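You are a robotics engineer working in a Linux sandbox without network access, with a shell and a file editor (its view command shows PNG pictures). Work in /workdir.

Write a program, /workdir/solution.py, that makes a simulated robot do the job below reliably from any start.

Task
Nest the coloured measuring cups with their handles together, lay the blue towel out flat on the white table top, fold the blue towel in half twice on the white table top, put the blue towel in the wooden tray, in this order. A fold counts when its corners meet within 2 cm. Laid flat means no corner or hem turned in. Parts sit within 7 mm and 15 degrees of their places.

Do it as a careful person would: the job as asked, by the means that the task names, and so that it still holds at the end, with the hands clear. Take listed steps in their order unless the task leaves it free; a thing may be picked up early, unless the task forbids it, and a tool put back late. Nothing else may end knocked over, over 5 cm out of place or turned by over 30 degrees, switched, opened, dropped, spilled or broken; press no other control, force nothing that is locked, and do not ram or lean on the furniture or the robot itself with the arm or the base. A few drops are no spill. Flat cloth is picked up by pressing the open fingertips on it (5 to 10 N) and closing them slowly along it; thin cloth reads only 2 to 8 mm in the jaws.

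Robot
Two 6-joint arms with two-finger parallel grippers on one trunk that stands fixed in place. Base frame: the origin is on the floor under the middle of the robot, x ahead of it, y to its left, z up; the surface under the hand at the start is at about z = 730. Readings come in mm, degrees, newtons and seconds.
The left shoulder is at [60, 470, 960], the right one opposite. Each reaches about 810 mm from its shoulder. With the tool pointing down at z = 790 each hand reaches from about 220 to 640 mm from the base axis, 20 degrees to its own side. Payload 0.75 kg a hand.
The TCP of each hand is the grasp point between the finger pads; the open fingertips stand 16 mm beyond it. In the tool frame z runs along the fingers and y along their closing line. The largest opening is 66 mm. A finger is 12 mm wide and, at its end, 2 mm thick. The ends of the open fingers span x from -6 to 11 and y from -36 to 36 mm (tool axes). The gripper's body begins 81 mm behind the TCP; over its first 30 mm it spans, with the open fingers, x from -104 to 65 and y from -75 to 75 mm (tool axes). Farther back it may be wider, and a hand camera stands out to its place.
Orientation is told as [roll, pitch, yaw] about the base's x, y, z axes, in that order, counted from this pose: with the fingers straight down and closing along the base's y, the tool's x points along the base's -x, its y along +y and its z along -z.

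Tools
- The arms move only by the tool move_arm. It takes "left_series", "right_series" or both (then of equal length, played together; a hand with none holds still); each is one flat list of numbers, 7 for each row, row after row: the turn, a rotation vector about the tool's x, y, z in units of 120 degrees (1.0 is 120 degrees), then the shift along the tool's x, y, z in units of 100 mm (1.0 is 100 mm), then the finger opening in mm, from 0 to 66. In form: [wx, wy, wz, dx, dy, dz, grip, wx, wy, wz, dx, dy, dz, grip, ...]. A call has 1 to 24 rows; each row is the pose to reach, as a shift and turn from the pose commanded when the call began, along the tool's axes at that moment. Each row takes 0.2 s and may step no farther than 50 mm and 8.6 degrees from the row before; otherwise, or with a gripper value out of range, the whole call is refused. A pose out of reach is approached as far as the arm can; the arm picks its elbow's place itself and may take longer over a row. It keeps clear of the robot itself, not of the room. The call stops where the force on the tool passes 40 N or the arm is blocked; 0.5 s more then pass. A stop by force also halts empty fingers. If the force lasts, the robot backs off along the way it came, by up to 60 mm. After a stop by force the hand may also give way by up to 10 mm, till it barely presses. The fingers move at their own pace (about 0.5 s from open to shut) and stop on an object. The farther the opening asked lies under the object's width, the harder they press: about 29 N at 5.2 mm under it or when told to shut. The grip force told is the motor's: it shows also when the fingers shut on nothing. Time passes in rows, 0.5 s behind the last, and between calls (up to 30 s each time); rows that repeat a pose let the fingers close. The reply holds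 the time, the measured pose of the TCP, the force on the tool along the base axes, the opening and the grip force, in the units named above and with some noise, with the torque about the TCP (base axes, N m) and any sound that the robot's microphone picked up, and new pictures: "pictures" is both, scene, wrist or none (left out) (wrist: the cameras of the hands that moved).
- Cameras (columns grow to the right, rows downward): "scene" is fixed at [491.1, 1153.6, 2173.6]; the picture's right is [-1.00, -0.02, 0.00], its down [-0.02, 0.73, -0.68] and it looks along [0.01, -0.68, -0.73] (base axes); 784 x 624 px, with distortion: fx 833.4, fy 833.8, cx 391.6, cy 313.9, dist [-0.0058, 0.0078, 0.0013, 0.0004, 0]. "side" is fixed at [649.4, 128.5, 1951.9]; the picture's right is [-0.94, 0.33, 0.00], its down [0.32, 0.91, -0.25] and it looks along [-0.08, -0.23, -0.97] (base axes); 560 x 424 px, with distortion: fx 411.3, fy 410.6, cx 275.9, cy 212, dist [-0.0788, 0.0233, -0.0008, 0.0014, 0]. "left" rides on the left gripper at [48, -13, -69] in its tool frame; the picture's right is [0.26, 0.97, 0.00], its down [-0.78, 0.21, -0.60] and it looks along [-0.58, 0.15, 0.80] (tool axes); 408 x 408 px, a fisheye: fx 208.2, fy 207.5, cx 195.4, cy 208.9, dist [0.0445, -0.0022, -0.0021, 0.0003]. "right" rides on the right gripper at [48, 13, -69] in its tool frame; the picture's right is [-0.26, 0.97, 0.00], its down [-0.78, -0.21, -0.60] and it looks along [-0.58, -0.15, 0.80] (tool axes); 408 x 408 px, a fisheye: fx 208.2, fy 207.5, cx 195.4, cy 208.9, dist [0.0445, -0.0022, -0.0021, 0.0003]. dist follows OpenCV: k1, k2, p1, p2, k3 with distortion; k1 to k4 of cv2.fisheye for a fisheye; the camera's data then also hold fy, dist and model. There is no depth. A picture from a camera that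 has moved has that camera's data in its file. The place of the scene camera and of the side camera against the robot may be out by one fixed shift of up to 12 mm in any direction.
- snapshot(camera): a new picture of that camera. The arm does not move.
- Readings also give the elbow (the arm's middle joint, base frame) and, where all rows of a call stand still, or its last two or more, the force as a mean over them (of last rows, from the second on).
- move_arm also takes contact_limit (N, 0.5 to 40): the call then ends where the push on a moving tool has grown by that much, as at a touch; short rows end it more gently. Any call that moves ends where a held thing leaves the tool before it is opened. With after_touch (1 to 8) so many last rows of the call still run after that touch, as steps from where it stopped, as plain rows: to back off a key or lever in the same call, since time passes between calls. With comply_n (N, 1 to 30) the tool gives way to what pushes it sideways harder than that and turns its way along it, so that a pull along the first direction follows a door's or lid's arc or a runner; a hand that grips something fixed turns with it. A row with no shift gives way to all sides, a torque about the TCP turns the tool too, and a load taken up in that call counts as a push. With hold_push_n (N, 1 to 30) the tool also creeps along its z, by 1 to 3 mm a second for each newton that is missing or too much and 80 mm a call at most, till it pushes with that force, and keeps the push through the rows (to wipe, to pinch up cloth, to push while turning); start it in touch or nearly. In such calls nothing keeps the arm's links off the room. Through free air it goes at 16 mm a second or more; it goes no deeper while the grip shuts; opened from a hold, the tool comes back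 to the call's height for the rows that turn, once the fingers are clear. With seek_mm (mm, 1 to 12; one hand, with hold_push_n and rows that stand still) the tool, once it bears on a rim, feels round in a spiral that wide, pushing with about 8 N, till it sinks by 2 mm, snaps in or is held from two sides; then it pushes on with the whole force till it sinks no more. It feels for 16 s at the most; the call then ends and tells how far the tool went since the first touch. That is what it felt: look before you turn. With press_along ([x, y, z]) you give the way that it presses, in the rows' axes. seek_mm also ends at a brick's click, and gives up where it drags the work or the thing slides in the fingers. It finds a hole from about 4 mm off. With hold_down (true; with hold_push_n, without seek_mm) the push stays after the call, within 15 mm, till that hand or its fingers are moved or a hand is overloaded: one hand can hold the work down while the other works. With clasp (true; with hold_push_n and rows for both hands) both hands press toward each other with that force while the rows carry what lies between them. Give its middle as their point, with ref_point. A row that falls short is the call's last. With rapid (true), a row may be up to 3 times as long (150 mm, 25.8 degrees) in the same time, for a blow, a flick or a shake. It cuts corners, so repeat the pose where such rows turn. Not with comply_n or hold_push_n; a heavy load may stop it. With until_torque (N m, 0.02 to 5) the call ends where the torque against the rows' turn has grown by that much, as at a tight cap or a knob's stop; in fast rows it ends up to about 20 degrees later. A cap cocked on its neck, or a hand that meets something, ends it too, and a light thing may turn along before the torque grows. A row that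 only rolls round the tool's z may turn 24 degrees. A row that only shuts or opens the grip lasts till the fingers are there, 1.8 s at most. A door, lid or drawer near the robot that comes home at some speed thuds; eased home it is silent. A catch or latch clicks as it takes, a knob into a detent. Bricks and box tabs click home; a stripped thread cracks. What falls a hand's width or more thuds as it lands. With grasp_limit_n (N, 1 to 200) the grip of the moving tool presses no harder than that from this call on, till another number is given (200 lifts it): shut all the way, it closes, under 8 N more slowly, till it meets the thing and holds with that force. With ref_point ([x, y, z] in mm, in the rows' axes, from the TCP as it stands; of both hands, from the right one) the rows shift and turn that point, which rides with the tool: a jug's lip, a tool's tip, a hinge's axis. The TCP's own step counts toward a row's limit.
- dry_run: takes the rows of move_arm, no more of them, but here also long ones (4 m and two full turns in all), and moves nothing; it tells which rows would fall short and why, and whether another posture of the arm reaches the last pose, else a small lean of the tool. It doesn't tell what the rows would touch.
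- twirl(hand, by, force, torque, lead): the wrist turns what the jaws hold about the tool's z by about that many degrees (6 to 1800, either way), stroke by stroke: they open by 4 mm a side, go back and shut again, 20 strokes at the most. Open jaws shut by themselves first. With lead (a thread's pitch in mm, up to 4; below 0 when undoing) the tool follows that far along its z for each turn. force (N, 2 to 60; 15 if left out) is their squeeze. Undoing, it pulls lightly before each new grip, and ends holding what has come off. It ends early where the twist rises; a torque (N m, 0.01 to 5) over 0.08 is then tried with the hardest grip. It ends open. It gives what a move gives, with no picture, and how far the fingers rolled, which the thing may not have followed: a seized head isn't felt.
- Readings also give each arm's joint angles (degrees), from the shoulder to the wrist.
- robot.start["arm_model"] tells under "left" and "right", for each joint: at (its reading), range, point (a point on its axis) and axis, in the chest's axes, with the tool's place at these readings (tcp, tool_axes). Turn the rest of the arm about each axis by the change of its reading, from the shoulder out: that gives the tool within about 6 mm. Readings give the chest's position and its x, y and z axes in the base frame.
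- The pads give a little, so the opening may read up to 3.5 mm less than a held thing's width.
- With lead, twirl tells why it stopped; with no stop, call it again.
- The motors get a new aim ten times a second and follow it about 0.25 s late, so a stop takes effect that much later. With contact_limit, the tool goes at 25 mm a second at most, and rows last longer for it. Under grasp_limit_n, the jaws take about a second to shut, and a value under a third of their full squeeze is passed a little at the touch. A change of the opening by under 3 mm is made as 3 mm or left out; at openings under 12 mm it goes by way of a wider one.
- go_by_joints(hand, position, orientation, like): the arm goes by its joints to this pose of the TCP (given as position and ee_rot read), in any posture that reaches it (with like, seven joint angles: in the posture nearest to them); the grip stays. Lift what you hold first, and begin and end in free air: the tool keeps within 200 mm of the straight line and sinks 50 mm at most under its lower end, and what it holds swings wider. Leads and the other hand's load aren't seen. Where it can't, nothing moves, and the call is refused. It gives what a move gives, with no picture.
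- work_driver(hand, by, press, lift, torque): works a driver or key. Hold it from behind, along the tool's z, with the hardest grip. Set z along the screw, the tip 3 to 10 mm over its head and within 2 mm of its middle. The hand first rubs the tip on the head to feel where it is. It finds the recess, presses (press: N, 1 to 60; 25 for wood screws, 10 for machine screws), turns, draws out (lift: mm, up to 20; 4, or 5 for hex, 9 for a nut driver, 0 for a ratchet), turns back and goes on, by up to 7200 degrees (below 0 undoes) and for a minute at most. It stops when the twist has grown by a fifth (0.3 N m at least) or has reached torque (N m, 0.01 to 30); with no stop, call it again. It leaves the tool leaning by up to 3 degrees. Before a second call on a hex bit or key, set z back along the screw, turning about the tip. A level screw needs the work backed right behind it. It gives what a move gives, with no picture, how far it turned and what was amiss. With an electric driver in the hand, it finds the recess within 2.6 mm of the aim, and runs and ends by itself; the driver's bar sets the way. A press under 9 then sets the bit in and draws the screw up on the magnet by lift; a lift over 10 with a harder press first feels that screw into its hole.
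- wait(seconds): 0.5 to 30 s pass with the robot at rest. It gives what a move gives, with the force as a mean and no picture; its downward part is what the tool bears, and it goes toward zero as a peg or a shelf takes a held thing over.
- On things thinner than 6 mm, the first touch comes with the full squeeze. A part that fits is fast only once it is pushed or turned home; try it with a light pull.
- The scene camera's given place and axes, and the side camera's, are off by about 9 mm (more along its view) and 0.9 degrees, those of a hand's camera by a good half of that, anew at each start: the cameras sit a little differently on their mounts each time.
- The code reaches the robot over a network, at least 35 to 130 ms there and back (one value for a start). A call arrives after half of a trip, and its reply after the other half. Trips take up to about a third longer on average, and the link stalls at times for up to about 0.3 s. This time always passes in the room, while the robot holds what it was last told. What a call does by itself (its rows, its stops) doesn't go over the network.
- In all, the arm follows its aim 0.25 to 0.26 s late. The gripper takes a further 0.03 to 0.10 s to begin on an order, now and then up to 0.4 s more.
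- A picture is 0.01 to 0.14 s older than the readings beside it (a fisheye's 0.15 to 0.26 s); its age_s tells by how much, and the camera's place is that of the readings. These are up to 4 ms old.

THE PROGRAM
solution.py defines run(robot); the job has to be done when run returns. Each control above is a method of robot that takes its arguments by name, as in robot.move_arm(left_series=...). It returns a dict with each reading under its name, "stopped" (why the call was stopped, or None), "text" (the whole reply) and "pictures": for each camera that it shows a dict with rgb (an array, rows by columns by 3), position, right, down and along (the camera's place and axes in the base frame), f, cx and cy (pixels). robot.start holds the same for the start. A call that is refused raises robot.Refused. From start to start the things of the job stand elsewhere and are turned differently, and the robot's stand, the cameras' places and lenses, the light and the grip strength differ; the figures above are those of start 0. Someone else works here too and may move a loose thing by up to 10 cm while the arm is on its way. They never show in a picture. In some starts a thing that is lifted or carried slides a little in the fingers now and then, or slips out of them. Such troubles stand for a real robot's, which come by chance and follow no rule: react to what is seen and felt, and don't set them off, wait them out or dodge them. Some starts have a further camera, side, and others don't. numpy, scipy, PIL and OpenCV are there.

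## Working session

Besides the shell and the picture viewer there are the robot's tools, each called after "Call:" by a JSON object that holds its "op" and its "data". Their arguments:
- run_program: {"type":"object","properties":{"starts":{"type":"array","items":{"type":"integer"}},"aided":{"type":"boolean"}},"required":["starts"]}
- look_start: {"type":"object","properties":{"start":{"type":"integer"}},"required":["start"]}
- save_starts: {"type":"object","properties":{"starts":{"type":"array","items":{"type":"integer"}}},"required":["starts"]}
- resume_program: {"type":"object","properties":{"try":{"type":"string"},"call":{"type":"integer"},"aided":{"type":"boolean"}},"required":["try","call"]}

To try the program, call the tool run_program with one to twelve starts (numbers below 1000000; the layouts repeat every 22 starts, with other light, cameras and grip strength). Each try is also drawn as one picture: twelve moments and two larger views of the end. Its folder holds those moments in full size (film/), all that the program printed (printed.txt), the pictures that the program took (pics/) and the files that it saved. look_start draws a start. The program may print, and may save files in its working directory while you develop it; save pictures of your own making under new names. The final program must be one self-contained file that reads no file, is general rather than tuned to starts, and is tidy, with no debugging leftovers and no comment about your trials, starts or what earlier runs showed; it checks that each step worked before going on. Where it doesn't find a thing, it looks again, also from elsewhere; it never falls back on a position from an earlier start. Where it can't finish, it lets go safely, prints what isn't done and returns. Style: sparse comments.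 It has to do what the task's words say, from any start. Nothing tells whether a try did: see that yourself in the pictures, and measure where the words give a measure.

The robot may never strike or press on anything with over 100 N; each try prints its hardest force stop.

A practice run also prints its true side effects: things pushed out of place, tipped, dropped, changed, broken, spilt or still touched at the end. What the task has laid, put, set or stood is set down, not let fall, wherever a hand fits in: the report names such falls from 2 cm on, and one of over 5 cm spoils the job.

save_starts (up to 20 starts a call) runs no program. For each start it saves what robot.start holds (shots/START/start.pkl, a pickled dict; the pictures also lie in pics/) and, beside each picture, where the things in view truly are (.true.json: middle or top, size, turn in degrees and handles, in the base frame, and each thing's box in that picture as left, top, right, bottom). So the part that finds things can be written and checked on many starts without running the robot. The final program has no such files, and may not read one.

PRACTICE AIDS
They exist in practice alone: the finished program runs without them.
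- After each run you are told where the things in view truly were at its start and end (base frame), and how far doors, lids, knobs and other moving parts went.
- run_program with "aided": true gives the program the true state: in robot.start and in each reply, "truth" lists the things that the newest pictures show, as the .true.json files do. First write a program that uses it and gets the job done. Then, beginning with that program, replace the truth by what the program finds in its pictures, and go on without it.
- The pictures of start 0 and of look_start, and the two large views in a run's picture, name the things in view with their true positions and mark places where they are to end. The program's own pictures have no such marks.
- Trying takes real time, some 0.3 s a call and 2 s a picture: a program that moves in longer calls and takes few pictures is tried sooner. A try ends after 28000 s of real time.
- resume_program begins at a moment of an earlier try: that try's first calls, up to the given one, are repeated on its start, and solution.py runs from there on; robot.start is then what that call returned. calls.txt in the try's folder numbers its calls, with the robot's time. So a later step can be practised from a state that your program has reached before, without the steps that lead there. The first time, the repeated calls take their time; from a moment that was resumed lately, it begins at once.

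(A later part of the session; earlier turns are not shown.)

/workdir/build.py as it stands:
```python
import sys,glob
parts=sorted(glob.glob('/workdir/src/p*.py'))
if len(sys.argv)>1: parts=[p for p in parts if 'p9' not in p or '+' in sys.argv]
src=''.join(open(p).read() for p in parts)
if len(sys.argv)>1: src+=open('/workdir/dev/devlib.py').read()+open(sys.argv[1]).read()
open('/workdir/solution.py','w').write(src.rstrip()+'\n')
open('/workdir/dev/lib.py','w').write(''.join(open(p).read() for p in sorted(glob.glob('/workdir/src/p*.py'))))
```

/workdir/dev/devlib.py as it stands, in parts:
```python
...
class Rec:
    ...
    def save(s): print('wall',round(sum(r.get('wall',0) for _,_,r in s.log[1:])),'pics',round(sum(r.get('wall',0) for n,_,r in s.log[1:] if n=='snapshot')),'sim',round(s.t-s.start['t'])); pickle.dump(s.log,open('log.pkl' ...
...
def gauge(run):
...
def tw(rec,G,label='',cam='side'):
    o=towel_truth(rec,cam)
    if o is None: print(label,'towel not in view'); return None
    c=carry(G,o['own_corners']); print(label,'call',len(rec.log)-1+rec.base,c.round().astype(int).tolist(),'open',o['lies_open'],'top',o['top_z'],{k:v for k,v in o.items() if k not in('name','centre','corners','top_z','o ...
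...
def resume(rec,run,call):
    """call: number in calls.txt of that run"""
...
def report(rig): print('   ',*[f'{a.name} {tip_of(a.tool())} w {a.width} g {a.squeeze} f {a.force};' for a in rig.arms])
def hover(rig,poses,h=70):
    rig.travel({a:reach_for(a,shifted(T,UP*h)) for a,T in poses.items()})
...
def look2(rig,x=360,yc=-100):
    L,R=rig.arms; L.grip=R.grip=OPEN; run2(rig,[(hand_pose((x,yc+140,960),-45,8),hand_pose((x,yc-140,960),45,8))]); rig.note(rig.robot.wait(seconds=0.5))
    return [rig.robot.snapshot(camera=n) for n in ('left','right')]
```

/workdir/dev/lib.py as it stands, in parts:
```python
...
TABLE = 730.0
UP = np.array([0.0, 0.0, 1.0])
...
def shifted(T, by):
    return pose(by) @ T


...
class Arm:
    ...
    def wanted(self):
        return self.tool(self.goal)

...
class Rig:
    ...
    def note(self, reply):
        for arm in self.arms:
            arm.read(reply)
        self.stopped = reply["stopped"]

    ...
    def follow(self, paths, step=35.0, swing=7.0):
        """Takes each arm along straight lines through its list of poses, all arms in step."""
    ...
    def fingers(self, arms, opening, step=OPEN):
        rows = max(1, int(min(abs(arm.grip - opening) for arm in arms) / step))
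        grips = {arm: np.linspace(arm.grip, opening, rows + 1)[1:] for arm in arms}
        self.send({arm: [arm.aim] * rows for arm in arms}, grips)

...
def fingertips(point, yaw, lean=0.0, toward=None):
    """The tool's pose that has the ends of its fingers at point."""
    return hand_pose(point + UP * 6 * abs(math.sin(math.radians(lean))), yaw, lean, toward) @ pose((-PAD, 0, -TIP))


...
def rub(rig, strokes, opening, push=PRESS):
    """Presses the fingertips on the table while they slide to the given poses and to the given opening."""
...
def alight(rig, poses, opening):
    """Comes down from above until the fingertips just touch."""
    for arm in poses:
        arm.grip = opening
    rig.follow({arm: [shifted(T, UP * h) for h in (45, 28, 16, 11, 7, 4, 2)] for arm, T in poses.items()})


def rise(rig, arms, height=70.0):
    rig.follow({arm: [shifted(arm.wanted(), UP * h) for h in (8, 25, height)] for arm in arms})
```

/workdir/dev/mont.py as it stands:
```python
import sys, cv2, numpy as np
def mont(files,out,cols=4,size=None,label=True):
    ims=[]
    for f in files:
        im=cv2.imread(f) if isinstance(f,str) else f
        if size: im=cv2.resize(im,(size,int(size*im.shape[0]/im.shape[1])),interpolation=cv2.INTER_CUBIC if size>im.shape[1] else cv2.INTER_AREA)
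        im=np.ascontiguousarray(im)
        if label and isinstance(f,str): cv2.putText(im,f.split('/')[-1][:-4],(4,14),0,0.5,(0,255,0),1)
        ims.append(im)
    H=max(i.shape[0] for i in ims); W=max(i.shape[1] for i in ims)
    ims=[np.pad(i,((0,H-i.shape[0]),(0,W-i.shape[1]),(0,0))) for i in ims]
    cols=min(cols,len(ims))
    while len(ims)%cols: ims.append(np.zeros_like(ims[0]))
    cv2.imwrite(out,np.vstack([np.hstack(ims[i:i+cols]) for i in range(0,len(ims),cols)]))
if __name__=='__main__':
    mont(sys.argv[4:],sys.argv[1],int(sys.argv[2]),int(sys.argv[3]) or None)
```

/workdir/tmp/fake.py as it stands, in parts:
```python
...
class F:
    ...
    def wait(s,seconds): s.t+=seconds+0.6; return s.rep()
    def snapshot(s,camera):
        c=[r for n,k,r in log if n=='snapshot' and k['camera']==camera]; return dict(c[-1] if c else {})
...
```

```bash
cd /workdir; cat src/p3_sight.py src/p4_cups.py
```

```text
# ---------------------------------------------------------------- seeing the cups

# name, radius, height, hue range, least saturation; largest first
CUP_KINDS = [("red", 59.85, 46.6, -12, 9, 0.40), ("orange", 44.9, 45.9, 10, 31, 0.62),
             ("yellow", 41.2, 45.4, 35, 60, 0.40), ("green", 35.1, 44.6, 95, 160, 0.25),
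             ("teal", 30.5, 44.0, 165, 201, 0.30), ("pink", 26.05, 42.9, 305, 347, 0.22),
             ("purple", 19.45, 42.4, 235, 290, 0.28)]
HANDLE = 50.0
WALL = 2.0
CELL = 2.0
GRID = np.stack(np.meshgrid(np.arange(100, 920, CELL), np.arange(-420, 440, CELL), [TABLE]), -1)[:, :, 0]


def peak(scores, near=None, within=None):
    if near is not None:
        scores = np.where(norm((GRID - near)[..., :2]) < within, scores, -1)
    best = np.unravel_index(scores.argmax(), scores.shape)
    return GRID[best], float(scores[best])


def balance(view):
    """Adds the picture's colours relative to the white table top."""
    height, width = view.rgb.shape[:2]
    uv = np.stack(np.meshgrid(np.arange(4, width, 4), np.arange(4, height, 4)), -1).reshape(-1, 2)
    x, y, _ = view.on_plane(uv, TABLE).T
    colours = view.rgb[uv[:, 1], uv[:, 0]].astype(float)
    bright = colours.max(1)
    pale = (colours.min(1) > 0.55 * bright) & (bright < 250) & (colours[:, 2] < 1.15 * colours[:, 0])
    on_table = pale & (x > 270) & (x < 800) & (y > -400) & (y < 240)
    pick = on_table if on_table.sum() > 60 else pale
    pick &= bright > 0.6 * np.percentile(bright[pick], 80)
    view.white = np.median(colours[pick], 0).astype(np.float32)
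    view.image = cv2.GaussianBlur(view.rgb.astype(np.float32), (0, 0), 0.6) / view.white
    view.hue, view.saturation, view.value = cv2.split(cv2.cvtColor(view.image, cv2.COLOR_RGB2HSV))
    view.dark = (view.value < 0.36) & (view.saturation * view.value < 0.09)
    return view


class Cup:
    """One measuring cup; its frame sits in the middle of its foot, with x along the handle."""

    def __init__(self, name, radius, height, hue_from, hue_to, saturation):
        self.name, self.radius, self.height = name, radius, height
        self.colour = hue_from, hue_to, saturation
        self.pose = None
        self.nested = False
        self.foot = TABLE

    def mask(self, view, vivid=False):
        """Pixels of the cup's colour; vivid leaves out what could be wood or floor tiles."""
        low, high, saturation = self.colour
        mask = ((view.hue - low) % 360 < high - low) & (view.saturation > min(saturation, 0.33)) & ~view.dark
        if vivid and saturation > 0.5:
            mask &= (view.saturation > saturation) & (view.value > 0.5)
        return np.float32(mask)

    def scores(self, view):
        """For each place on GRID, how well the cup's colour fills a disc of its size at rim and foot level."""
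        mask = np.float32(binary_fill_holes(self.mask(view, vivid=True)))
        hull = sample(mask, view.project(GRID + UP * (self.foot - TABLE + self.height)))
        if not self.nested:
            hull *= sample(mask, view.project(GRID))
        span = CELL * np.arange(-(self.radius + 12) // CELL, (self.radius + 12) // CELL + 2)
        r = np.hypot(*np.meshgrid(span, span))
        disc, ring = r < self.radius - 1, (r > self.radius + 3) & (r < self.radius + 12)
        return cv2.filter2D(hull, -1, np.float32(disc / disc.sum() - ring / ring.sum()), borderType=cv2.BORDER_CONSTANT)

    def handle_yaw(self, view, place):
        """The bearing of the handle, and how clearly it shows."""
        yaws = np.arange(0, 360, 2)
        along = np.array([heading(a) for a in yaws])[:, None, None]
        across = np.cross(UP, along)
        reach = np.arange(self.radius + 8, self.radius + HANDLE - 3, 3)[None, :, None, None]
        mask = self.mask(view)

        def cover(offsets):
            points = place + UP * self.height + along * reach + across * np.array(offsets)[:, None]
            return sample(mask, view.project(points.reshape(len(yaws), -1, 3))).mean(1)

        score = cover([-6, -3, 0, 3, 6]) - cover([-18, -14, 14, 18])
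        score = (score + np.roll(score, 1) + np.roll(score, -1)) / 3
        return float(yaws[score.argmax()]), float(score.max())

    def outline(self, eye):
        """Points of the silhouette as seen from eye, their tangents and their outward directions."""
        radius, height = self.radius, self.height
        radial = np.array([heading(a) for a in np.arange(3, 360, 6)])
        near = radial @ eye > radius
        if self.nested:
            radial, near = radial[~near], near[~near]
        points = [np.where(near[:, None], radial * (radius - 0.3) + UP * 0.3, radial * radius + UP * height)]
        tangents = [np.cross(UP, radial)]
        outward = [radial + np.where(near[:, None], -UP, UP) * 0.7]
        if not self.nested and norm(eye[:2]) > radius + 3:
            for side in (-1, 1):
                r = heading(bearing(eye) + side * math.degrees(math.acos(radius / norm(eye[:2]))))
                points.append(r * radius + UP * np.linspace(5, height - 5, 7)[:, None])
                tangents.append(np.tile(UP, (7, 1)))
                outward.append(np.tile(r, (7, 1)))
        x = np.linspace(4, HANDLE - 9, 8)
        half = 7.1 + 3.9 * x / HANDLE
        rim = np.vstack([np.c_[x, half], np.c_[x, -half], np.c_[[HANDLE] * 3, [-3, 0, 3]]])
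        rim = np.c_[rim + [radius, 0], np.full(len(rim), height)]
        out = np.array([[0, 1, 0]] * 8 + [[0, -1, 0]] * 8 + [[1, 0, 0]] * 3, float)
        rim[:, 2] -= 2.5 * (((eye - rim) * out).sum(1) > 0)
        return np.vstack(points + [rim]), np.vstack(tangents + [np.cross(UP, out)]), np.vstack(outward + [out])

    def edges(self, view, seen, reach):
        """Silhouette points, with the pixels and normals of the colour edges found within reach of them.

        seen is the cup's pose in the camera's frame.
        """
        points, tangents, outward = self.outline(inv(seen)[:3, 3])
        uv = view.pixels(carry(seen, points))
        along = view.pixels(carry(seen, points + tangents / 2)) - uv
        normals = unit(along[:, ::-1] * [1, -1])
        normals *= np.sign((normals * (view.pixels(carry(seen, points + outward / 2)) - uv)).sum(1))[:, None]
        offsets = np.arange(-reach - 3, reach + 3.01, 0.5)
        cut = sample(self.mask(view), uv[:, None] + normals[:, None] * offsets[:, None])
        steps = np.lib.stride_tricks.sliding_window_view(cut, 13, 1) @ (np.r_[np.ones(6), 0, -np.ones(6)] / 6)
        best = (steps - 0.3 * np.abs(offsets[6:-6]) / reach).argmax(1)
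        found, offset = steps[np.arange(len(uv)), best] > 0.55, offsets[6:-6][best]
        for _ in range(2):
            line = uv[:, None] + normals[:, None] * (offset[:, None] + np.arange(-3, 3.01, 0.25))[..., None]
            colours = sample(view.image, line)
            colours -= 0.75 * colours.mean(2, keepdims=True)
            inside, outside = colours[:, :3].mean(1, keepdims=True), colours[:, -3:].mean(1, keepdims=True)
            share = ((colours - outside) * (inside - outside)).sum(2) / (((inside - outside) ** 2).sum(2) + 1e-9)
            offset = offset + (share.clip(0, 1).mean(1) - 0.5) * 6.25
        found &= sample(np.float32(~view.dark), line[:, -4:]).min(1) > 0.5
        return points[found], (uv + normals * offset[:, None])[found], normals[found]

    def fit(self, view, guess, spread, reaches=(10, 5, 2.5, 2.5)):
        """Refines a pose; spread is the doubt about its six freedoms. Also tells how many edge points agree."""
        base, x = inv(view.pose) @ guess, np.zeros(6)
        for reach in reaches:
            edges = self.edges(view, base @ nudge(x), reach)
            if len(edges[0]) < 12:
                return guess, 0
            x = robust_fit(lambda x: misfit(view, base @ nudge(x), edges) + view.arm.blur, x, spread, max(0.5, reach / 4))
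        return guess @ nudge(x), int((np.abs(misfit(view, base @ nudge(x), edges)) < 1.2).sum())

    def footprint(self, T=None):
        """Points that cover the cup as seen from above, with the radius around each."""
        along = np.r_[0, self.radius + np.array([12, 26, 40])]
        return carry(self.pose if T is None else T, np.c_[along, 0 * along, 0 * along]), np.array([self.radius, 11, 12, 12])

    def locate(self, view, anywhere=False):
        """Updates the cup's pose from a picture; tells whether it was there to be seen."""
        scores = self.scores(view)
        place, score = peak(scores) if anywhere else peak(scores, self.pose[:3, 3], 130)
        if score < 0.45:
            return False
        place = at(place, self.foot)
        yaw, clear = self.handle_yaw(view, place)
        if clear < 0.45:
            if self.pose is None or norm((place - self.pose[:3, 3])[:2]) > 8:
                return False
            yaw = yaw_of(self.pose)
        T, agree = self.fit(view, standing(*place[:2], yaw, self.foot), [20, 20, 1, 0.15, 0.15, 5])
        if agree >= (20 if self.nested else 35):
            self.pose = T
        return self.pose is T


def misfit(view, seen, edges):
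    points, pixels, normals = edges
    return ((view.pixels(carry(seen, points)) - pixels) * normals).sum(1)


def robust_fit(residuals, x, spread, noise, rounds=4, mean=0.0):
    """Gauss-Newton fit that discounts outliers, with a Gaussian prior of the given spread about mean."""
    prior = 1 / np.asarray(spread, float) ** 2
    for _ in range(rounds):
        r = residuals(x)
        J = np.stack([(residuals(x + 0.01 * step) - r) / 0.01 for step in np.eye(len(x))], 1)
        weights = 1 / (noise**2 + r**2)
        x = x - np.linalg.solve(J.T @ (J * weights[:, None]) + np.diag(prior), J.T @ (weights * r) + prior * (x - mean))
    return x


def standing(x, y, yaw, foot=TABLE):
    return pose((x, y, foot), turn(UP * yaw))


def yaw_of(T):
    return bearing(T[:3, 0])


def blue_of(view):
    return (view.hue > 200) & (view.hue < 235) & (view.saturation > 0.25) & ~view.dark


def bare_table(views):
    """The cells of GRID that most views show as bare white top."""
    bare = seen = 0
    for view in views:
        uv = view.project(GRID)
        cloth = cv2.dilate(sample(np.uint8(blue_of(view)), uv), np.ones((13, 13)))
        bare = bare + sample(np.float32((view.saturation < 0.2) & ~view.dark), uv) * (cloth == 0)
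        seen = seen + sample(np.float32(~view.dark), uv)
    return cv2.medianBlur(np.uint8(bare > 0.45 * seen + 0.3), 5)


def on_grid(image, points):
    cells = (np.asarray(points).reshape(1, -1, 3)[..., :2] - GRID[0, 0, :2]) / CELL
    return np.concatenate([sample(image, part)[0] for part in np.array_split(cells, 1 + cells.shape[1] // 30000, 1)])


# ---------------------------------------------------------------- calibration

ERROR_SPREAD = np.array([1.2, 0.5, 0.6, 3.5, 3.5, 3.5, 0.6, 0.6, 0.6, 0.4, 0.4, 0.4, 5, 5, 4, 0.4, 0.4, 0.01])
TIP_CORNERS = np.array([[8.5, -33.4, 13.8], [8.5, 33.4, 13.8]])


def seat_camera(arm, views):
    """Places the hand's camera by the open fingertips, which stay put while the background changes."""
    grey = np.percentile([view.image.max(2) for view in views], 80, axis=0).astype(np.float32)
    offsets = np.stack(np.meshgrid(np.arange(-36, 36, 0.25), np.arange(-36, 36, 0.25)), -1)

    def expected(x):
        return views[0].pixels(carry(inv(arm.mount), TIP_CORNERS) - x)

    corners = []
    for uv, other in zip(expected(0), expected(0)[::-1]):
        patch = sample(grey, uv + offsets)
        finger = np.uint8(patch < np.mean(np.percentile(patch, [4, 60])))
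        _, labels, stats, _ = cv2.connectedComponentsWithStats(finger)
        points = offsets[labels == 1 + stats[1:, cv2.CC_STAT_AREA].argmax()]
        outward = points @ unit([0.35 * np.sign(other[0] - uv[0]), -1])
        corners.append(uv + points[outward > outward.max() - 0.3].mean(0))
    x = robust_fit(lambda x: (expected(x) - corners).ravel(), np.zeros(3), [99] * 3, 5)
    if np.abs(expected(x) - corners).max() < 3 and norm(x) < 25:
        arm.mount = arm.mount @ pose(x)


def calibrate(rig, cups, views):
    """Finds the cups, and with them the errors of both arms. Returns the typical misfit in pixels."""
    own = [rig.arms.index(view.arm) for view in views]
    n = 2 * len(ERROR_SPREAD)

    def cameras(x):
        return [view.arm.camera(view.q, x[:n].reshape(2, -1)[k]) for view, k in zip(views, own)]

    def adopt(x):
        for arm, errors in zip(rig.arms, x[:n].reshape(2, -1)):
            arm.errors = errors.copy()
        for view, camera in zip(views, cameras(x)):
            view.pose = camera

    # First from the cups' colour blobs.
    x = np.concatenate([arm.errors for arm in rig.arms])
    adopt(x)
    for noise, scatter in ((8.0, 70), (3.0, 25)):
        known, places, spots = [], [], []
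        for cup in cups:
            maps = [cup.scores(view) for view in views]
            votes = sum(cv2.dilate((m - 0.4).clip(0), np.ones((scatter // 2,) * 2)) for m in maps)
            middle = peak(cv2.blur(votes, (9, 9)))[0]
            peaks = [peak(m, middle, 1.3 * scatter) for m in maps]
            found = [(k, place + UP * cup.height / 2) for k, (place, score) in enumerate(peaks) if score > 0.55]
            if len(found) >= 2:
                spots += [(k, len(known), views[k].project(place)) for k, place in found]
                places.append(np.median([place for _, place in found], 0))
                known.append(cup)
        if len(known) < 4:
            raise Trouble("too few cups in view to calibrate the arms")

        def blobs(x):
            eyes = [inv(camera) for camera in cameras(x)]
            middles = np.c_[x[n:].reshape(-1, 2), np.array(places)[:, 2]]
            return np.concatenate([views[k].pixels(carry(eyes[k], middles[i])) - uv for k, i, uv in spots])

        x = np.r_[x[:n], np.array(places)[:, :2].ravel()]
        spread = np.r_[ERROR_SPREAD, ERROR_SPREAD, np.full(2 * len(known), 1e5)]
        x = robust_fit(blobs, robust_fit(blobs, x, spread, 2 * noise), spread, noise / 2)
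        adopt(x)

    # Then from their outlines, allowing for each camera's blur and a little play in each view.
    places = x[n:].reshape(-1, 2)
    yaws = [max((cup.handle_yaw(view, at(xy, TABLE)) for view in views), key=lambda found: found[1])[0]
            for cup, xy in zip(known, places)]
    m = n + 3 * len(known)
    x = np.r_[x[:n], np.c_[places, yaws].ravel(), np.zeros(2 + 6 * len(views))]
    play = np.tile([0.5, 0.5, 0.5, 0.12, 0.12, 0.12], len(views))
    spread = np.r_[ERROR_SPREAD, ERROR_SPREAD, np.full(m - n, 1e5), 1, 1, play]

    def sights(x):
        poses = [standing(*place) for place in x[n:m].reshape(-1, 3)]
        eyes = [inv(camera @ nudge(play)) for camera, play in zip(cameras(x), x[m + 2:].reshape(-1, 6))]
        return [(view, cup, eye @ T, x[m + k]) for view, eye, k in zip(views, eyes, own) for cup, T in zip(known, poses)]

    for reach in (7, 3.5, 2.5):
        edges = [cup.edges(view, seen, reach) for view, cup, seen, _ in sights(x)]

        def outlines(x):
            return np.concatenate([misfit(view, seen, found) + blur for (view, _, seen, blur), found in zip(sights(x), edges)])

        x = robust_fit(outlines, x, spread / 2, reach / 3, rounds=2)
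    adopt(x)
    for arm, blur in zip(rig.arms, x[m:]):
        arm.blur = blur
    for cup, place in zip(known, x[n:m].reshape(-1, 3)):
        cup.pose = standing(*place)
    return float(np.median(np.abs(outlines(x))))


# ---------------------------------------------------------------- nesting the cups

PARK = {"left": ((300, 330, 1000), -30), "right": ((300, -330, 1000), 30)}
SURVEY = {"left": [((270, 290, 900), -35, 8), ((400, 260, 930), -60, 0), ((520, 240, 930), -140, -8),
                   ((420, 130, 960), 0, -12), ((460, 80, 905), 70, 0), ((340, 40, 920), 15, 18)],
          "right": [((270, -250, 930), 55, 15), ((450, -100, 925), 125, 0), ((470, 20, 935), 60, 25),
                    ((380, -40, 960), 50, -5), ((280, 10, 905), 0, 0), ((370, -10, 905), 150, 10)]}
BITE = 10.0
PAD = 2.5
AJAR = 22.0
FLOOR = 4.0


def reach_for(arm, target):
    return arm.solve(target, arm.seed(target))


def go(rig, arm, target):
    q = arm.solve(target)
    if q is None or np.abs(q - arm.goal).max() > 60:
        q = reach_for(arm, target)
    if q is None:
        raise Trouble(f"the {arm.name} hand cannot reach {target[:3, 3].round()}")
    rig.travel({arm: q})


def park(rig, *arms):
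    rig.travel({arm: reach_for(arm, hand_pose(*PARK[arm.name])) for arm in arms})


def strain(arm, T):
    """Distance from the shoulder to the wrist."""
    return norm(T[..., :3, 3] - 200 * T[..., :3, 2] - arm.shoulder)


class Pinch:
    """A way to hold a cup by its wall: where on the rim, with the cup on which side, and how much the hand leans."""

    def __init__(self, cup, azimuth, side, lean):
        self.lean = lean
        self.handle_hidden = abs(side * (azimuth - 180) + 70)
        wall = heading(azimuth) * (cup.radius - WALL / 2) + UP * (cup.height - BITE)
        self.hand = hand_pose(wall, azimuth + 90 * side, lean) @ pose((-PAD, 0, -TIP))
        self.outer_finger = heading(azimuth) * (cup.radius + 10)
        back, inward = -heading(azimuth + 90 * side), -heading(azimuth)
        self.peek = back * 5 + inward * cup.radius / 2 + UP * 100
        self.aside = back * 15 + inward * (cup.radius + 42) + UP * 80

    def over(self, T):
        return T @ shifted(self.hand, self.peek)

    def beside(self, T):
        return T @ shifted(self.hand, self.aside)


class Nesting:
    def __init__(self, rig):
        self.rig = rig
        self.cups = [Cup(*kind) for kind in CUP_KINDS]
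        self.bare = self.site = None
        self.pinches = {}
        for cup in self.cups:
            pinches = [Pinch(cup, azimuth, side, lean) for azimuth in range(60, 301, 15) for side in (-1, 1)
                       for lean in (0, 12, -12, 22, 30, 37, 43)]
            still = np.eye(4)
            self.pinches[cup] = pinches, np.array([[p.over(still), p.hand, p.beside(still), p.hand] for p in pinches])

    def survey(self):
        rig, views = self.rig, []
        for arm in rig.arms:
            rig.jump(arm, reach_for(arm, hand_pose(*PARK[arm.name])))
        for arm in rig.arms[::-1]:
            for place in SURVEY[arm.name]:
                go(rig, arm, hand_pose(*place))
                views.append(balance(rig.look(arm)))
            park(rig, arm)
            seat_camera(arm, views[-len(SURVEY[arm.name]):])
        calibrate(rig, self.cups, views)
        self.bare = bare_table(views)
        for cup in self.cups:
            if cup.pose is not None:
                self.stamp(self.bare, cup, 1, 14)

    @staticmethod
    def stamp(image, cup, value, margin=0):
        for point, radius in zip(*cup.footprint()):
            cell = ((point - GRID[0, 0])[:2] / CELL).round().astype(int)
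            cv2.circle(image, tuple(cell.tolist()), round((radius + margin) / CELL), value, -1)

    def room_around(self, points, without):
        """Distance of the points from all cups but the given ones, and from the place kept for the nest."""
        taken = [cup.footprint() for cup in self.cups if cup not in without and cup.pose is not None]
        if self.site is not None and self.cups[0] not in without:
            taken.append(self.cups[0].footprint(self.site))
        centres, radii = map(np.concatenate, zip(*taken))
        return (norm((np.asarray(points)[..., None, :] - centres)[..., :2]) - radii).min(-1)

    def plan(self, arm, cup, source, target, nesting):
        """The easiest pinch with which the arm can take the cup from source to target, and its cost."""
        pinches, stations = self.pinches[cup]
        stations = np.concatenate([source @ stations[:, :2], target @ stations[:, 2:]], 1)
        strains = strain(arm, stations).max(1)
        fingers = np.array([pinch.outer_finger for pinch in pinches])
        room = self.room_around(carry(source, fingers), [cup])
        if not nesting:
            room = np.minimum(room, self.room_around(carry(target, fingers), [cup]))
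        costs = np.array([(abs(pinch.lean) + 0.07 * pinch.handle_hidden) * (1 if nesting else 0.3) for pinch in pinches])
        costs += 0.2 * (strains - 555).clip(0) + (25 - room).clip(0) + 0.002 * strains
        for k in [k for k in costs.argsort() if strains[k] < 587 and room[k] > 10][:25]:
            qs = [reach_for(arm, T) for T in stations[k]]
            if all(q is not None and arm.room(q) > 2 and q[4] > 12 for q in qs):
                return costs[k], arm, pinches[k]
        return math.inf, arm, None

    def best_plan(self, cup, source, target, nesting):
        return min((self.plan(arm, cup, source, target, nesting) for arm in self.rig.arms), key=lambda plan: plan[0])

    def seat(self, cup):
        """Where the cup belongs in the next larger one."""
        outer = self.cups[self.cups.index(cup) - 1]
        twist = wrap(yaw_of(self.cups[0].pose) - yaw_of(outer.pose))
        return outer.pose @ pose(UP * FLOOR, turn(UP * twist))

    def way_station(self, cup, goal, nesting):
        """A free place for the cup from which it is easy to take on to goal, and the cost of going by it."""
        free = cv2.distanceTransform(self.bare, cv2.DIST_L2, 5) * CELL
        spots = GRID[::7, ::7][free[::7, ::7] > cup.radius + 10]
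        spots = spots[self.room_around(spots, [cup]) > cup.radius + 12]
        reaches = np.array([norm((spots - arm.shoulder)[:, :2]) for arm in self.rig.arms])
        far = norm((cup.pose[:3, 3] - self.rig.left.shoulder)[:2]) > 700
        order = reaches[0].clip(500) + far * reaches[1].clip(620) + 0.05 * norm(spots - cup.pose[:3, 3])
        best = math.inf, None
        for count, spot in enumerate(spots[order.argsort()[:60]]):
            for yaw in range(0, 360, 45):
                T = standing(*spot[:2], yaw)
                points, radii = cup.footprint(T)
                if (self.room_around(points, [cup]) - radii).min() > 12 and on_grid(free, points).min() > 6:
                    cost = self.best_plan(cup, cup.pose, T, False)[0]
                    if cost < best[0]:
                        cost += self.best_plan(cup, T, goal, nesting)[0]
                        best = (cost, T) if cost < best[0] else best
            if best[0] < 12 + count:
                break
        return best

    def choose_site(self):
        """A place for the nest by the table's left edge, out of the towel's way. Returns the cups standing there."""
        red, left = self.cups[0], self.rig.left
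        free = cv2.distanceTransform(self.bare, cv2.DIST_L2, 5) * CELL
        spots = GRID[::5, ::5][free[::5, ::5] > red.radius + 12]
        spots = spots[np.abs(norm((spots - left.shoulder)[:, :2]) - 400) < 125]
        options = []
        for spot in spots[spots[:, 1] > spots[:, 1].max() - 70]:
            for yaw in range(0, 181, 30):
                points, radii = red.footprint(standing(*spot[:2], yaw))
                others = [cup for cup in self.cups[1:] if cup.pose is not None]
                blocking = [cup for cup in others if (norm((points[:, None] - cup.footprint()[0])[..., :2])
                                                      - radii[:, None] - cup.footprint()[1]).min() < 12]
                options.append((45 * len(blocking) - spot[1], standing(*spot[:2], yaw), blocking))
        for _, site, blocking in sorted(options, key=lambda option: option[0]):
            parked = [(cup, cup.pose) for cup in blocking]
            for cup in blocking:
                cup.pose = None
            cost = self.plan(left, red, red.pose, site, False)[0]
            for cup, T in parked:
                cup.pose = T
            if cost < math.inf:
                self.site = site
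                return blocking
        return []

    def see(self, arm):
        return balance(self.rig.look(arm))

    def pick(self, arm, cup, pinch):
        """Takes the cup by its wall and lifts it."""
        rig = self.rig
        arm.grip = AJAR
        grasp = cup.pose @ pinch.hand
        rig.move(arm, shifted(grasp, UP * 45), shifted(grasp, UP * 25))
        rig.lower(arm, grasp, [14, -0.5], step=7)
        rig.fingers([arm], 0, 7)
        rig.move(arm, shifted(grasp, UP * 15), shifted(grasp, UP * 75), step=20)

    def in_hand(self, arm, cup, view, held):
        T, agree = cup.fit(view, arm.tool() @ held, [2, 2, 2, 2, 2, 4], (16, 8, 4, 2.5, 2.5))
        d = inv(arm.tool()) @ T
        print('  held', agree, d[:3, 3] - held[:3, 3], turn_of(d[:3, :3] @ held[:3, :3].T), arm.width)
        if agree < 12:
            raise Trouble(f"the {cup.name} cup is not in the hand")
        return inv(arm.tool()) @ T

    def put(self, arm, cup, pinch, target=None):
        """Sets the held cup down at target, or into the next larger cup."""
        rig, nest = self.rig, target is None
        outer = self.cups[self.cups.index(cup) - 1]
        go(rig, arm, pinch.beside(self.seat(cup) if nest else target))
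        view = self.see(arm)
        held = self.in_hand(arm, cup, view, inv(pinch.hand))
        if nest:
            before = outer.pose
            ok = self.cups[0].locate(view), outer.locate(view)
            print('  outer', ok, outer.pose[:3, 3] - before[:3, 3], round(yaw_of(outer.pose)))
            target = self.seat(cup)
        hand = target @ inv(held)
        if nest:
            rim = outer.height - FLOOR
            rig.move(arm, shifted(hand, UP * (rim + 30)), shifted(hand, UP * (rim + 18)), step=20)
            rig.lower(arm, hand, [rim + 8, rim + 5, rim + 2, rim - 10])
            print('  in', arm.tool()[:3, 3] - hand[:3, 3] - UP * (rim - 10), arm.force)
            rig.move(arm, shifted(arm.wanted(), UP * (BITE - 2 - rim + 10)), step=6)
            print('  down', arm.tool()[:3, 3] - hand[:3, 3] - UP * (BITE - 2), arm.force)
        else:
            rig.move(arm, shifted(hand, UP * 70), shifted(hand, UP * 20), step=20)
            rig.lower(arm, hand, [8, 0.5])
        rig.fingers([arm], 14)
        cup.pose, cup.nested, cup.foot = target, nest, outer.foot + FLOOR if nest else TABLE
        rig.move(arm, shifted(arm.wanted(), UP * 25), step=10)
        arm.grip = OPEN
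        rig.move(arm, pinch.over(target))
        ok = cup.locate(self.see(arm))
        print('  placed', ok, cup.pose[:3, 3] - target[:3, 3], round(wrap(yaw_of(cup.pose) - yaw_of(target)), 1))

    def transfer(self, cup, target=None):
        goal = self.seat(cup) if target is None else target
        _, arm, pinch = self.best_plan(cup, cup.pose, goal, target is None)
        others = [other for other in self.rig.arms if other is not arm]
        if gap(others[0].wanted(), hand_pose(*PARK[others[0].name]))[0] > 5:
            park(self.rig, *others)
        arm.grip = OPEN
        go(self.rig, arm, pinch.over(cup.pose))
        before = cup.pose
        ok = cup.locate(self.see(arm))
        print(cup.name, arm.name, pinch.lean, pinch.handle_hidden, ok, cup.pose[:3, 3] - before[:3, 3], 'to', goal[:2, 3])
        self.pick(arm, cup, pinch)
        self.put(arm, cup, pinch, target)

    def nest(self):
        red = self.cups[0]
        for cup in self.choose_site():
            self.transfer(cup, self.way_station(cup, self.site, True)[1])
        self.transfer(red, self.site)
        self.site = None
        for cup in self.cups[1:]:
            direct = self.best_plan(cup, cup.pose, self.seat(cup), True)[0]
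            if direct > 18:
                cost, station = self.way_station(cup, self.seat(cup), True)
                if cost < direct + 3:
                    self.transfer(cup, station)
            self.transfer(cup)
```

Call:
{"op": "resume_program", "data": {"try": "024_start0", "call": 409, "aided": true}}

```text
start 0: the program ran to its end; ended at 587 s after 18 calls; force stops 0; side effects: none; picture: runs/025_start0/film.png
truly, at the start (base frame, mm): plastic measure middle [636.0, 111.0, 753.0], turned 6.0 degrees; plastic measure middle [681.0, -105.0, 753.0], turned 37.0 degrees; plastic measure middle [308.0, 231.0, 753.0], turned -155.0 degrees; plastic measure middle [350.0, 98.0, 752.0], turned 174.0 degrees; plastic measure middle [545.0, 270.0, 752.0], turned 146.0 degrees; plastic measure middle [519.0, -9.0, 752.0], turned -3.0 degrees; plastic measure middle [337.0, -41.0, 751.0], turned 172.0 degrees; blue towel middle [505.0, -223.0, 758.0], its own corners [[544.0, -225.0, 731.0], [477.0, -349.0, 731.0], [553.0, -265.0, 731.0], [487.0, -93.0, 731.0]], 18% lying open; white table top top [595.0, -190.0, 730.0], turned 90.0 degrees; wooden tray top [555.0, -499.0, 736.0], turned -93.0 degrees
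truly, at the end (base frame, mm): plastic measure middle [452.0, 262.0, 753.0], turned 81.0 degrees; plastic measure middle [448.0, 263.0, 757.0], turned 85.0 degrees; plastic measure middle [450.0, 265.0, 761.0], turned 82.0 degrees; plastic measure middle [452.0, 267.0, 764.0], turned 79.0 degrees; plastic measure middle [452.0, 270.0, 768.0], turned 79.0 degrees; plastic measure middle [453.0, 270.0, 771.0], turned 79.0 degrees; plastic measure middle [451.0, 272.0, 775.0], turned 81.0 degrees; blue towel middle [432.0, -100.0, 731.0], its own corners [[574.0, 118.0, 731.0], [580.0, -310.0, 731.0], [287.0, -315.0, 734.0], [283.0, 116.0, 731.0]], 100% lying open; white table top top [595.0, -190.0, 730.0], turned 90.0 degrees; wooden tray top [555.0, -499.0, 736.0], turned -93.0 degrees; wooden tray middle [555.0, -499.0, 745.0], turned -93.0 degrees
c call 410 [[541, 119, 731], [555, -306, 731], [258, -284, 731], [311, 146, 732]] open 0.91 top 750.0 
    left [332.7 119.8 732.9] w 49.9 g 0.0 f [-0.1 -1.3  4.1]; right [ 287.9 -260.1  734.2] w 49.9 g 0.1 f [-2.5 -3.1  2.8];
    left [344.1 102.8 732.6] w 3.1 g 5.8 f [-6.1  7.  11.6]; right [ 302.8 -248.2  733.3] w 3.4 g 4.7 f [-6.6 -4.6 13.3];
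    left [346.5  99.3 802.1] w 2.9 g 4.4 f [-0.9  0.  -3.2]; right [ 304.9 -249.6  801.7] w 3.1 g 3.0 f [ 0.3 -0.6 -4.4];
354.06685055304257
curtain call 416 [[651, 91, 808], [690, -285, 789], [634, -287, 1028], [636, 95, 1030]] open 0.2 top 1061.0 
    left [ 659.9   75.9 1044.5] w 2.9 g 4.8 f [-9.5  5.2 -2.1]; right [ 660.3 -279.1 1044.4] w 3.1 g 3.4 f [-9.6 -2.9 -4.1];
down call 420 [[571, 130, 731], [575, -305, 731], [292, -284, 740], [301, 93, 755]] open 0.9 top 755.0 
   sides [435, 283, 377, 273] diag 498 484
    left [321.5  76.7 734.7] w 2.9 g 4.7 f [1.4 0.  1.7]; right [ 323.4 -275.6  736.5] w 2.9 g 3.1 f [1.3 0.4 3.4];
    left [305.6  95.  732.8] w 54.6 g 0.1 f [ 5.1 -5.8  0.3]; right [ 306.5 -292.7  733.5] w 54.6 g 0.1 f [5.7 4.4 2.9];
released call 427 [[570, 119, 731], [577, -309, 731], [284, -315, 734], [279, 116, 731]] open 1.0 top 738.0 
   sides [428, 293, 431, 291] diag 519 519
wall 85 pics 11 sim 28
```

```bash
cd /workdir; python3 tmp/snaps.py runs/025_start0 0 17 3 560; cat tmp/rect.py tmp/vl.py tmp/snaps.py; cat runs/025_start0/calls.txt | tail -20
```

```text
7
from vl import *
def rect(v,x0=220,x1=620,y0=-360,y1=200,cell=0.7,z=TABLE+1):
    P=np.stack(np.meshgrid(np.arange(y1,y0,-cell),np.arange(x1,x0,-cell)),-1)[...,::-1]; P=np.dstack([P,np.full(P.shape[:2],z)])
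    return np.ascontiguousarray(sample(v.rgb,v.project(P))[...,::-1])
if __name__=='__main__':
    ims=[]
    for a in sys.argv[1:]:
        run,idx=a.split(':'); V=views(run)
        ims+=[rect(V[int(i)]) for i in idx.split(',')]
    mont(ims,'/workdir/tmp/m.png',2,800)
import sys,pickle; sys.path.insert(0,'/workdir/dev')
from lib import *
from mont import mont
np.set_printoptions(precision=2,suppress=True,linewidth=200)
def arms_from(ds):
    out={}
    for a in ds:
        arm=Arm.__new__(Arm); arm.__dict__.update(a); out[arm.name]=arm
    return out
def views(run,state=None):
    L=pickle.load(open(f'/workdir/runs/{run}/log.pkl','rb')); out=[]; last=None
    arms=arms_from(pickle.load(open(f'/workdir/runs/{state}/state.pkl','rb'))['arms']) if state else None
    for i,(n,k,r) in enumerate(L):
        if 'left_width' in r: last=r
        if n=='snapshot' and k['camera'] in('left','right') and last is not None:
            A=arms or arms_from(r['arms']); arm=A[k['camera']]; arm.read(last)
            v=View(r['pictures'][arm.name]); v.arm,v.q,v.width=arm,arm.q.copy(),arm.width; v.pose=arm.camera(v.q); v.i=i; v.reply=r; out.append(balance(v))
    return out
import sys,pickle; sys.path.insert(0,'dev')
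import numpy as np, cv2
from mont import mont
d=sys.argv[1]; a,b=int(sys.argv[2]),int(sys.argv[3]); cols=int(sys.argv[4]) if len(sys.argv)>4 else 5; size=int(sys.argv[5]) if len(sys.argv)>5 else 330
L=pickle.load(open(f'{d}/log.pkl','rb')); ims=[]
S=[(j,k['camera'],r) for j,(n,k,r) in enumerate(L) if n=='snapshot']
for i,(j,c,r) in list(enumerate(S))[a:b]:
    im=np.ascontiguousarray(r['pictures'][c]['rgb'][...,::-1]); cv2.putText(im,f'{i} c{j}',(4,18),0,0.6,(0,255,0),2); ims.append(im)
print(len(S)); mont(ims,'tmp/m.png',cols,size)
408 557.9 s wait
409 558.0 s snapshot
410 558.1 s snapshot
411 560.0 s move_arm
412 562.1 s move_arm
413 565.5 s move_arm
414 567.0 s move_arm
415 571.0 s move_arm
416 571.1 s snapshot
417 571.3 s snapshot
418 576.8 s move_arm
419 578.3 s move_arm
420 578.4 s snapshot
421 581.9 s move_arm
422 583.5 s move_arm
423 585.2 s move_arm
424 586.4 s wait
425 586.5 s snapshot
426 586.7 s snapshot
427 586.8 s snapshot
```

View /workdir/tmp/m.png

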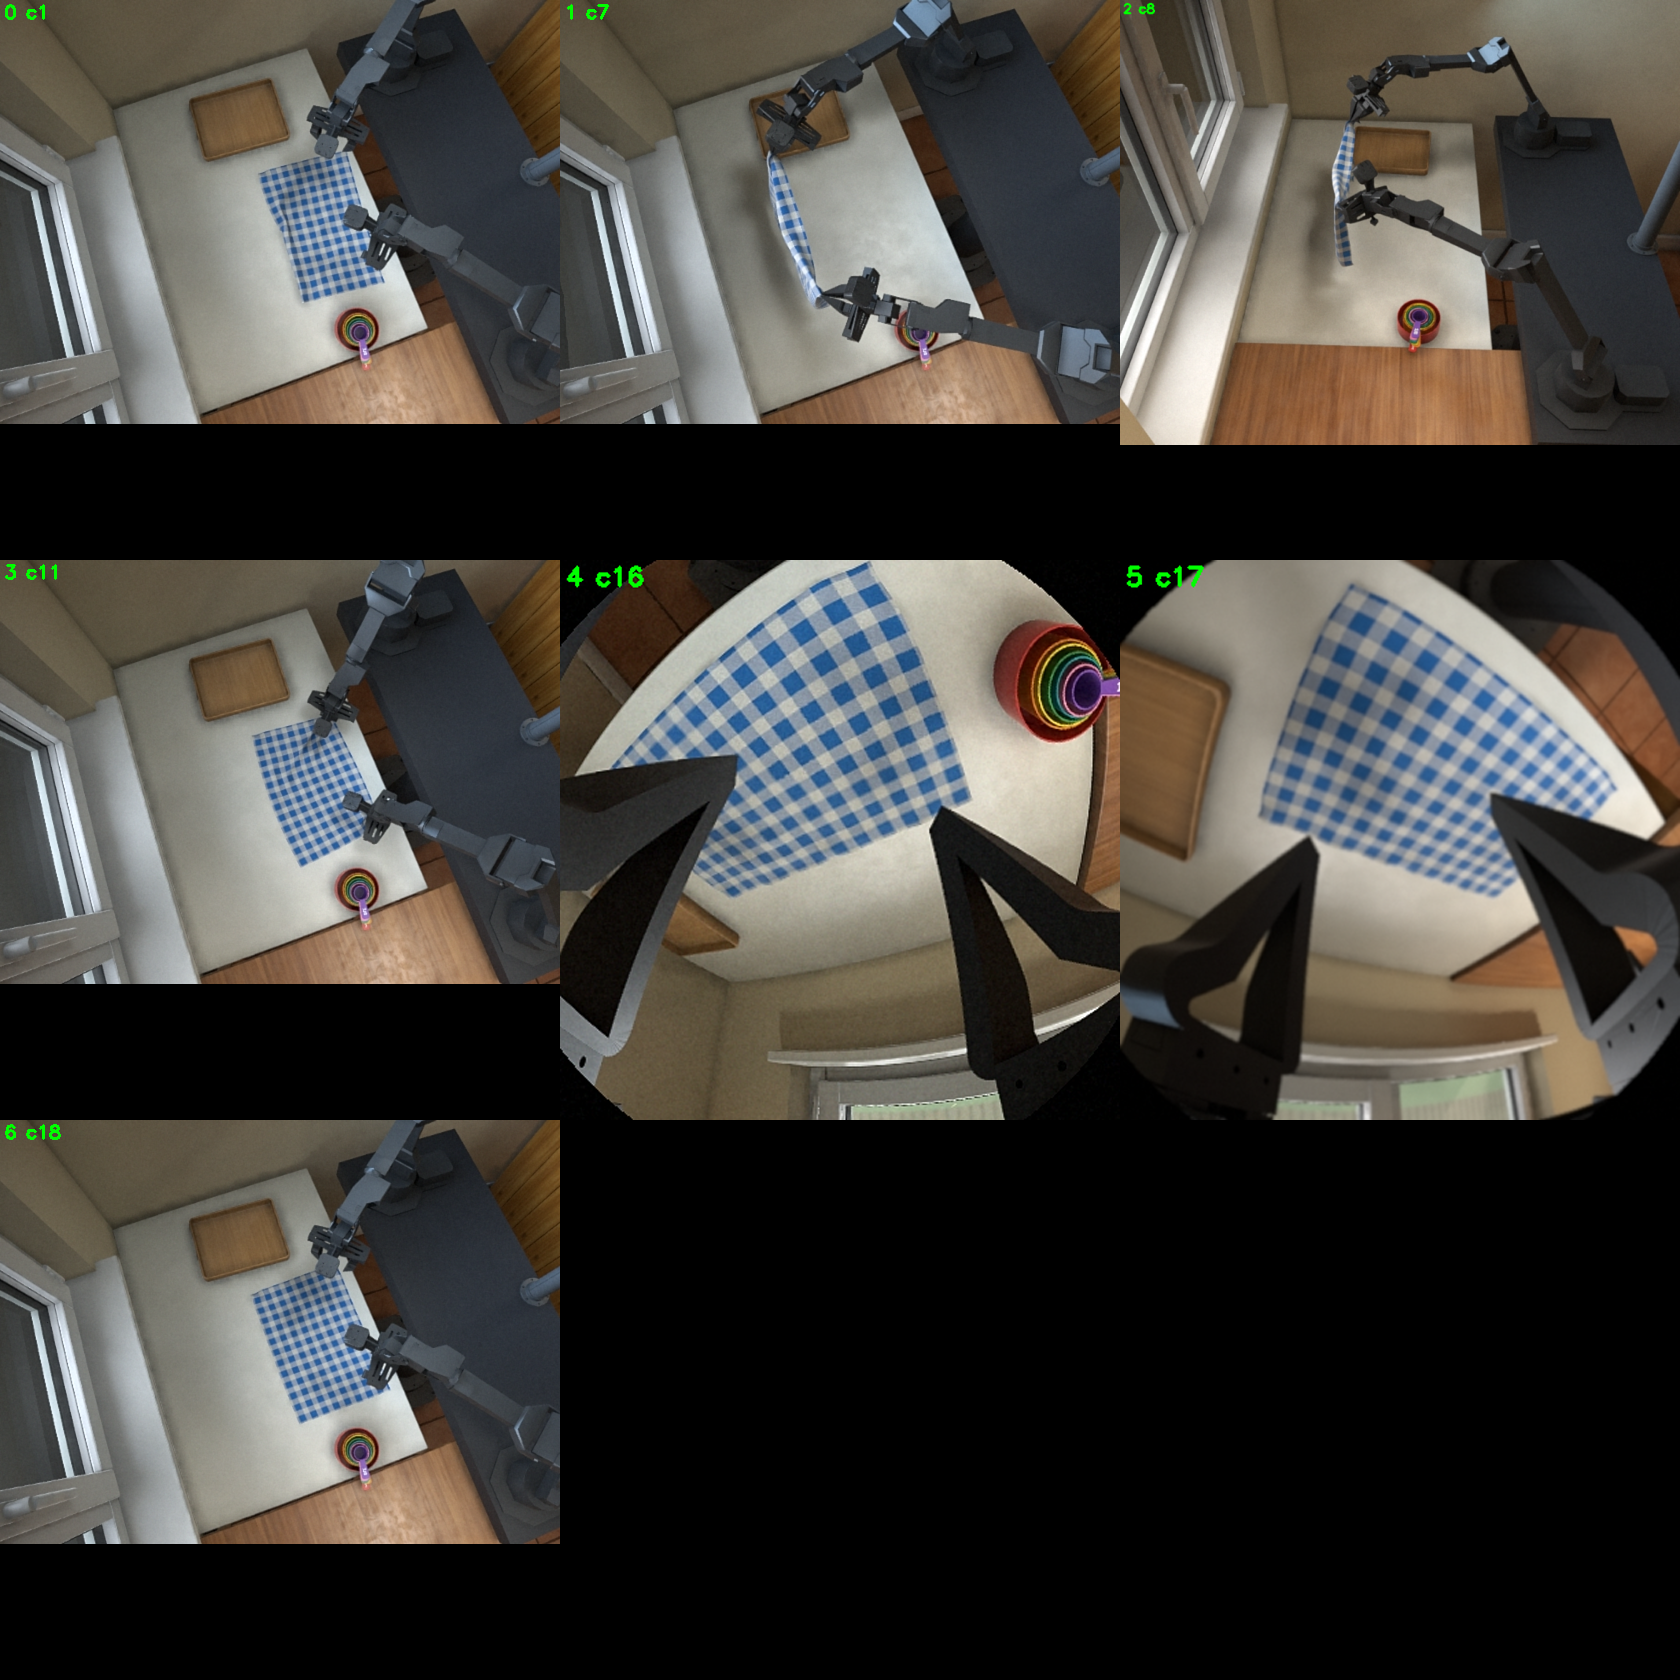

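```bash
cd /workdir; cat tmp/fake.py; cat >> dev/devlib.py <<'EOF'

def shots(rig,*names):
    rig.note(rig.robot.wait(seconds=0.5))
    for n in names: rig.robot.snapshot(camera=n)
def meets(c): print('   meet 0-3',(c[0]-c[3]).round(),'1-2',(c[1]-c[2]).round(),'0-1',(c[0]-c[1]).round(),'3-2',(c[3]-c[2]).round())
EOF
cat > dev/e6.py <<'EOF'

def run(robot):
    rec=Rec(robot)
    try:
        rig=resume(rec,'025_start0',427); G=gauge('010_start0'); L,R=rig.arms
        c=tw(rec,G,'c'); c[:,2]=TABLE; far={L:c[0]+(-31,-16,0),R:c[1]+(-31,16,0)}; mid={L:(c[0]+c[3])/2,R:(c[1]+c[2])/2}
        ori={L:(-90,25),R:(90,0)}
        P={a:fingertips(far[a],*ori[a]) for a in far}
        hover(rig,P); alight(rig,P,50); report(rig); rub(rig,P,0); report(rig)
        def arc(a,t,r=95):
            p=np.array([mid[a][0]+r*math.cos(math.radians(t)),far[a][1],TABLE+r*0.8*math.sin(math.radians(t))+10*t/180])
            return fingertips(p,ori[a][0],ori[a][1]*(1-t/180))
        rig.follow({a:[shifted(P[a],UP*8)]+[arc(a,t,r) for t,r in((20,112),(45,105),(70,98),(90,95))] for a in P},step=20); report(rig); shots(rig,'left','right','scene'); tw(rec,G,'top')
        rig.follow({a:[arc(a,t) for t in(110,130,150,165,180)] for a in P},step=20); report(rig); shots(rig,'left','right','scene'); meets(tw(rec,G,'down'))
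        rig.fingers([L,R],60,12); shots(rig,'left','right','scene'); meets(tw(rec,G,'open'))
        rig.follow({a:[shifted(a.wanted(),(-90,0,0))] for a in P},step=15); meets(tw(rec,G,'combed'))
        rise(rig,[L,R]); look2(rig,330); meets(tw(rec,G,'released'))
    finally: rec.save()
EOF
python3 build.py dev/e6.py; python3 tmp/fake.py 025_start0 2>&1 | tail -5
```

```text
"""kinematic dry run of solution.py: python3 fake.py RUN ; replies echo the aims, snapshots echo the last of that camera"""
import sys,pickle,os,numpy as np
os.chdir('/workdir/tmp')
g={}; exec(open('/workdir/solution.py').read(),g)
log=pickle.load(open(f'/workdir/runs/{sys.argv[1]}/log.pkl','rb'))
base=[r for n,k,r in log if 'left_width' in r][-1]
class F:
    Refused=Exception; start=dict(base); n=0; t=0
    def rep(s):
        r=dict(base); r['stopped']=None; r['t']=s.t; return r
    def move_arm(s,**k): s.t+=0.7+0.2*len(k.get('left_series',k.get('right_series')))/7; return s.rep()
    def go_by_joints(s,**k): s.t+=1; return s.rep()
    def wait(s,seconds): s.t+=seconds+0.6; return s.rep()
    def snapshot(s,camera):
        c=[r for n,k,r in log if n=='snapshot' and k['camera']==camera]; return dict(c[-1] if c else {})
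g['Rec'].save=lambda s:print('sim',round(F.o.t))
F.o=F(); g['run'](F.o)
combed call 451 [[570, 119, 731], [577, -309, 731], [284, -315, 734], [279, 116, 731]] open 1.0 top 738.0 
   meet 0-3 [291.   2.   0.] 1-2 [293.   5.  -3.] 0-1 [ -7. 428.   0.] 3-2 [ -5. 431.  -3.]
released call 457 [[570, 119, 731], [577, -309, 731], [284, -315, 734], [279, 116, 731]] open 1.0 top 738.0 
   meet 0-3 [291.   2.   0.] 1-2 [293.   5.  -3.] 0-1 [ -7. 428.   0.] 3-2 [ -5. 431.  -3.]
sim 25
```

Call:
{"op": "resume_program", "data": {"try": "025_start0", "call": 427, "aided": true}}

```text
start 0: the program crashed; ended at 596 s after 4 calls; force stops 0; side effects: checked towel is still touched; picture: runs/026_start0/film.png
truly, at the start (base frame, mm): plastic measure middle [636.0, 111.0, 753.0], turned 6.0 degrees; plastic measure middle [681.0, -105.0, 753.0], turned 37.0 degrees; plastic measure middle [308.0, 231.0, 753.0], turned -155.0 degrees; plastic measure middle [350.0, 98.0, 752.0], turned 174.0 degrees; plastic measure middle [545.0, 270.0, 752.0], turned 146.0 degrees; plastic measure middle [519.0, -9.0, 752.0], turned -3.0 degrees; plastic measure middle [337.0, -41.0, 751.0], turned 172.0 degrees; blue towel middle [505.0, -223.0, 758.0], its own corners [[544.0, -225.0, 731.0], [477.0, -349.0, 731.0], [553.0, -265.0, 731.0], [487.0, -93.0, 731.0]], 18% lying open; white table top top [595.0, -190.0, 730.0], turned 90.0 degrees; wooden tray top [555.0, -499.0, 736.0], turned -93.0 degrees
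truly, at the end (base frame, mm): plastic measure middle [452.0, 262.0, 753.0], turned 81.0 degrees; plastic measure middle [448.0, 263.0, 757.0], turned 85.0 degrees; plastic measure middle [450.0, 265.0, 761.0], turned 82.0 degrees; plastic measure middle [452.0, 267.0, 764.0], turned 79.0 degrees; plastic measure middle [452.0, 270.0, 768.0], turned 79.0 degrees; plastic measure middle [453.0, 270.0, 771.0], turned 79.0 degrees; plastic measure middle [451.0, 272.0, 775.0], turned 81.0 degrees; blue towel middle [440.0, -101.0, 732.0], its own corners [[551.0, 116.0, 731.0], [563.0, -312.0, 731.0], [301.0, -319.0, 734.0], [294.0, 115.0, 731.0]], 97% lying open; white table top top [595.0, -190.0, 730.0], turned 90.0 degrees; wooden tray top [555.0, -499.0, 736.0], turned -93.0 degrees; wooden tray middle [555.0, -499.0, 745.0], turned -93.0 degrees
c call 428 [[570, 119, 731], [577, -309, 731], [284, -315, 734], [279, 116, 731]] open 1.0 top 738.0 
    left [541.2 102.  736.7] w 49.9 g 0.1 f [-3.2  1.2  2.4]; right [ 547.1 -292.8  733.8] w 50.2 g 0.2 f [-7.3 -3.7  4.5];
wall 30 pics 1 sim 9
Traceback (most recent call last):
  File "solution.py", line 1140, in run
    hover(rig,P); alight(rig,P,50); report(rig); rub(rig,P,0); report(rig)
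                                                 ~~~^^^^^^^^^
  File "solution.py", line 964, in rub
    rig.send(aims, grips)
    ~~~~~~~~^^^^^^^^^^^^^
  File "solution.py", line 312, in send
    self.check_stop(arms)
    ~~~~~~~~~~~~~~~^^^^^^
  File "solution.py", line 289, in check_stop
    raise Trouble(f"move stopped: {self.stopped}")
<run_path>.Trouble: move stopped: stopped in row 9 (right hand): the held thing left the tool; the commanded pose is now the measured one
```

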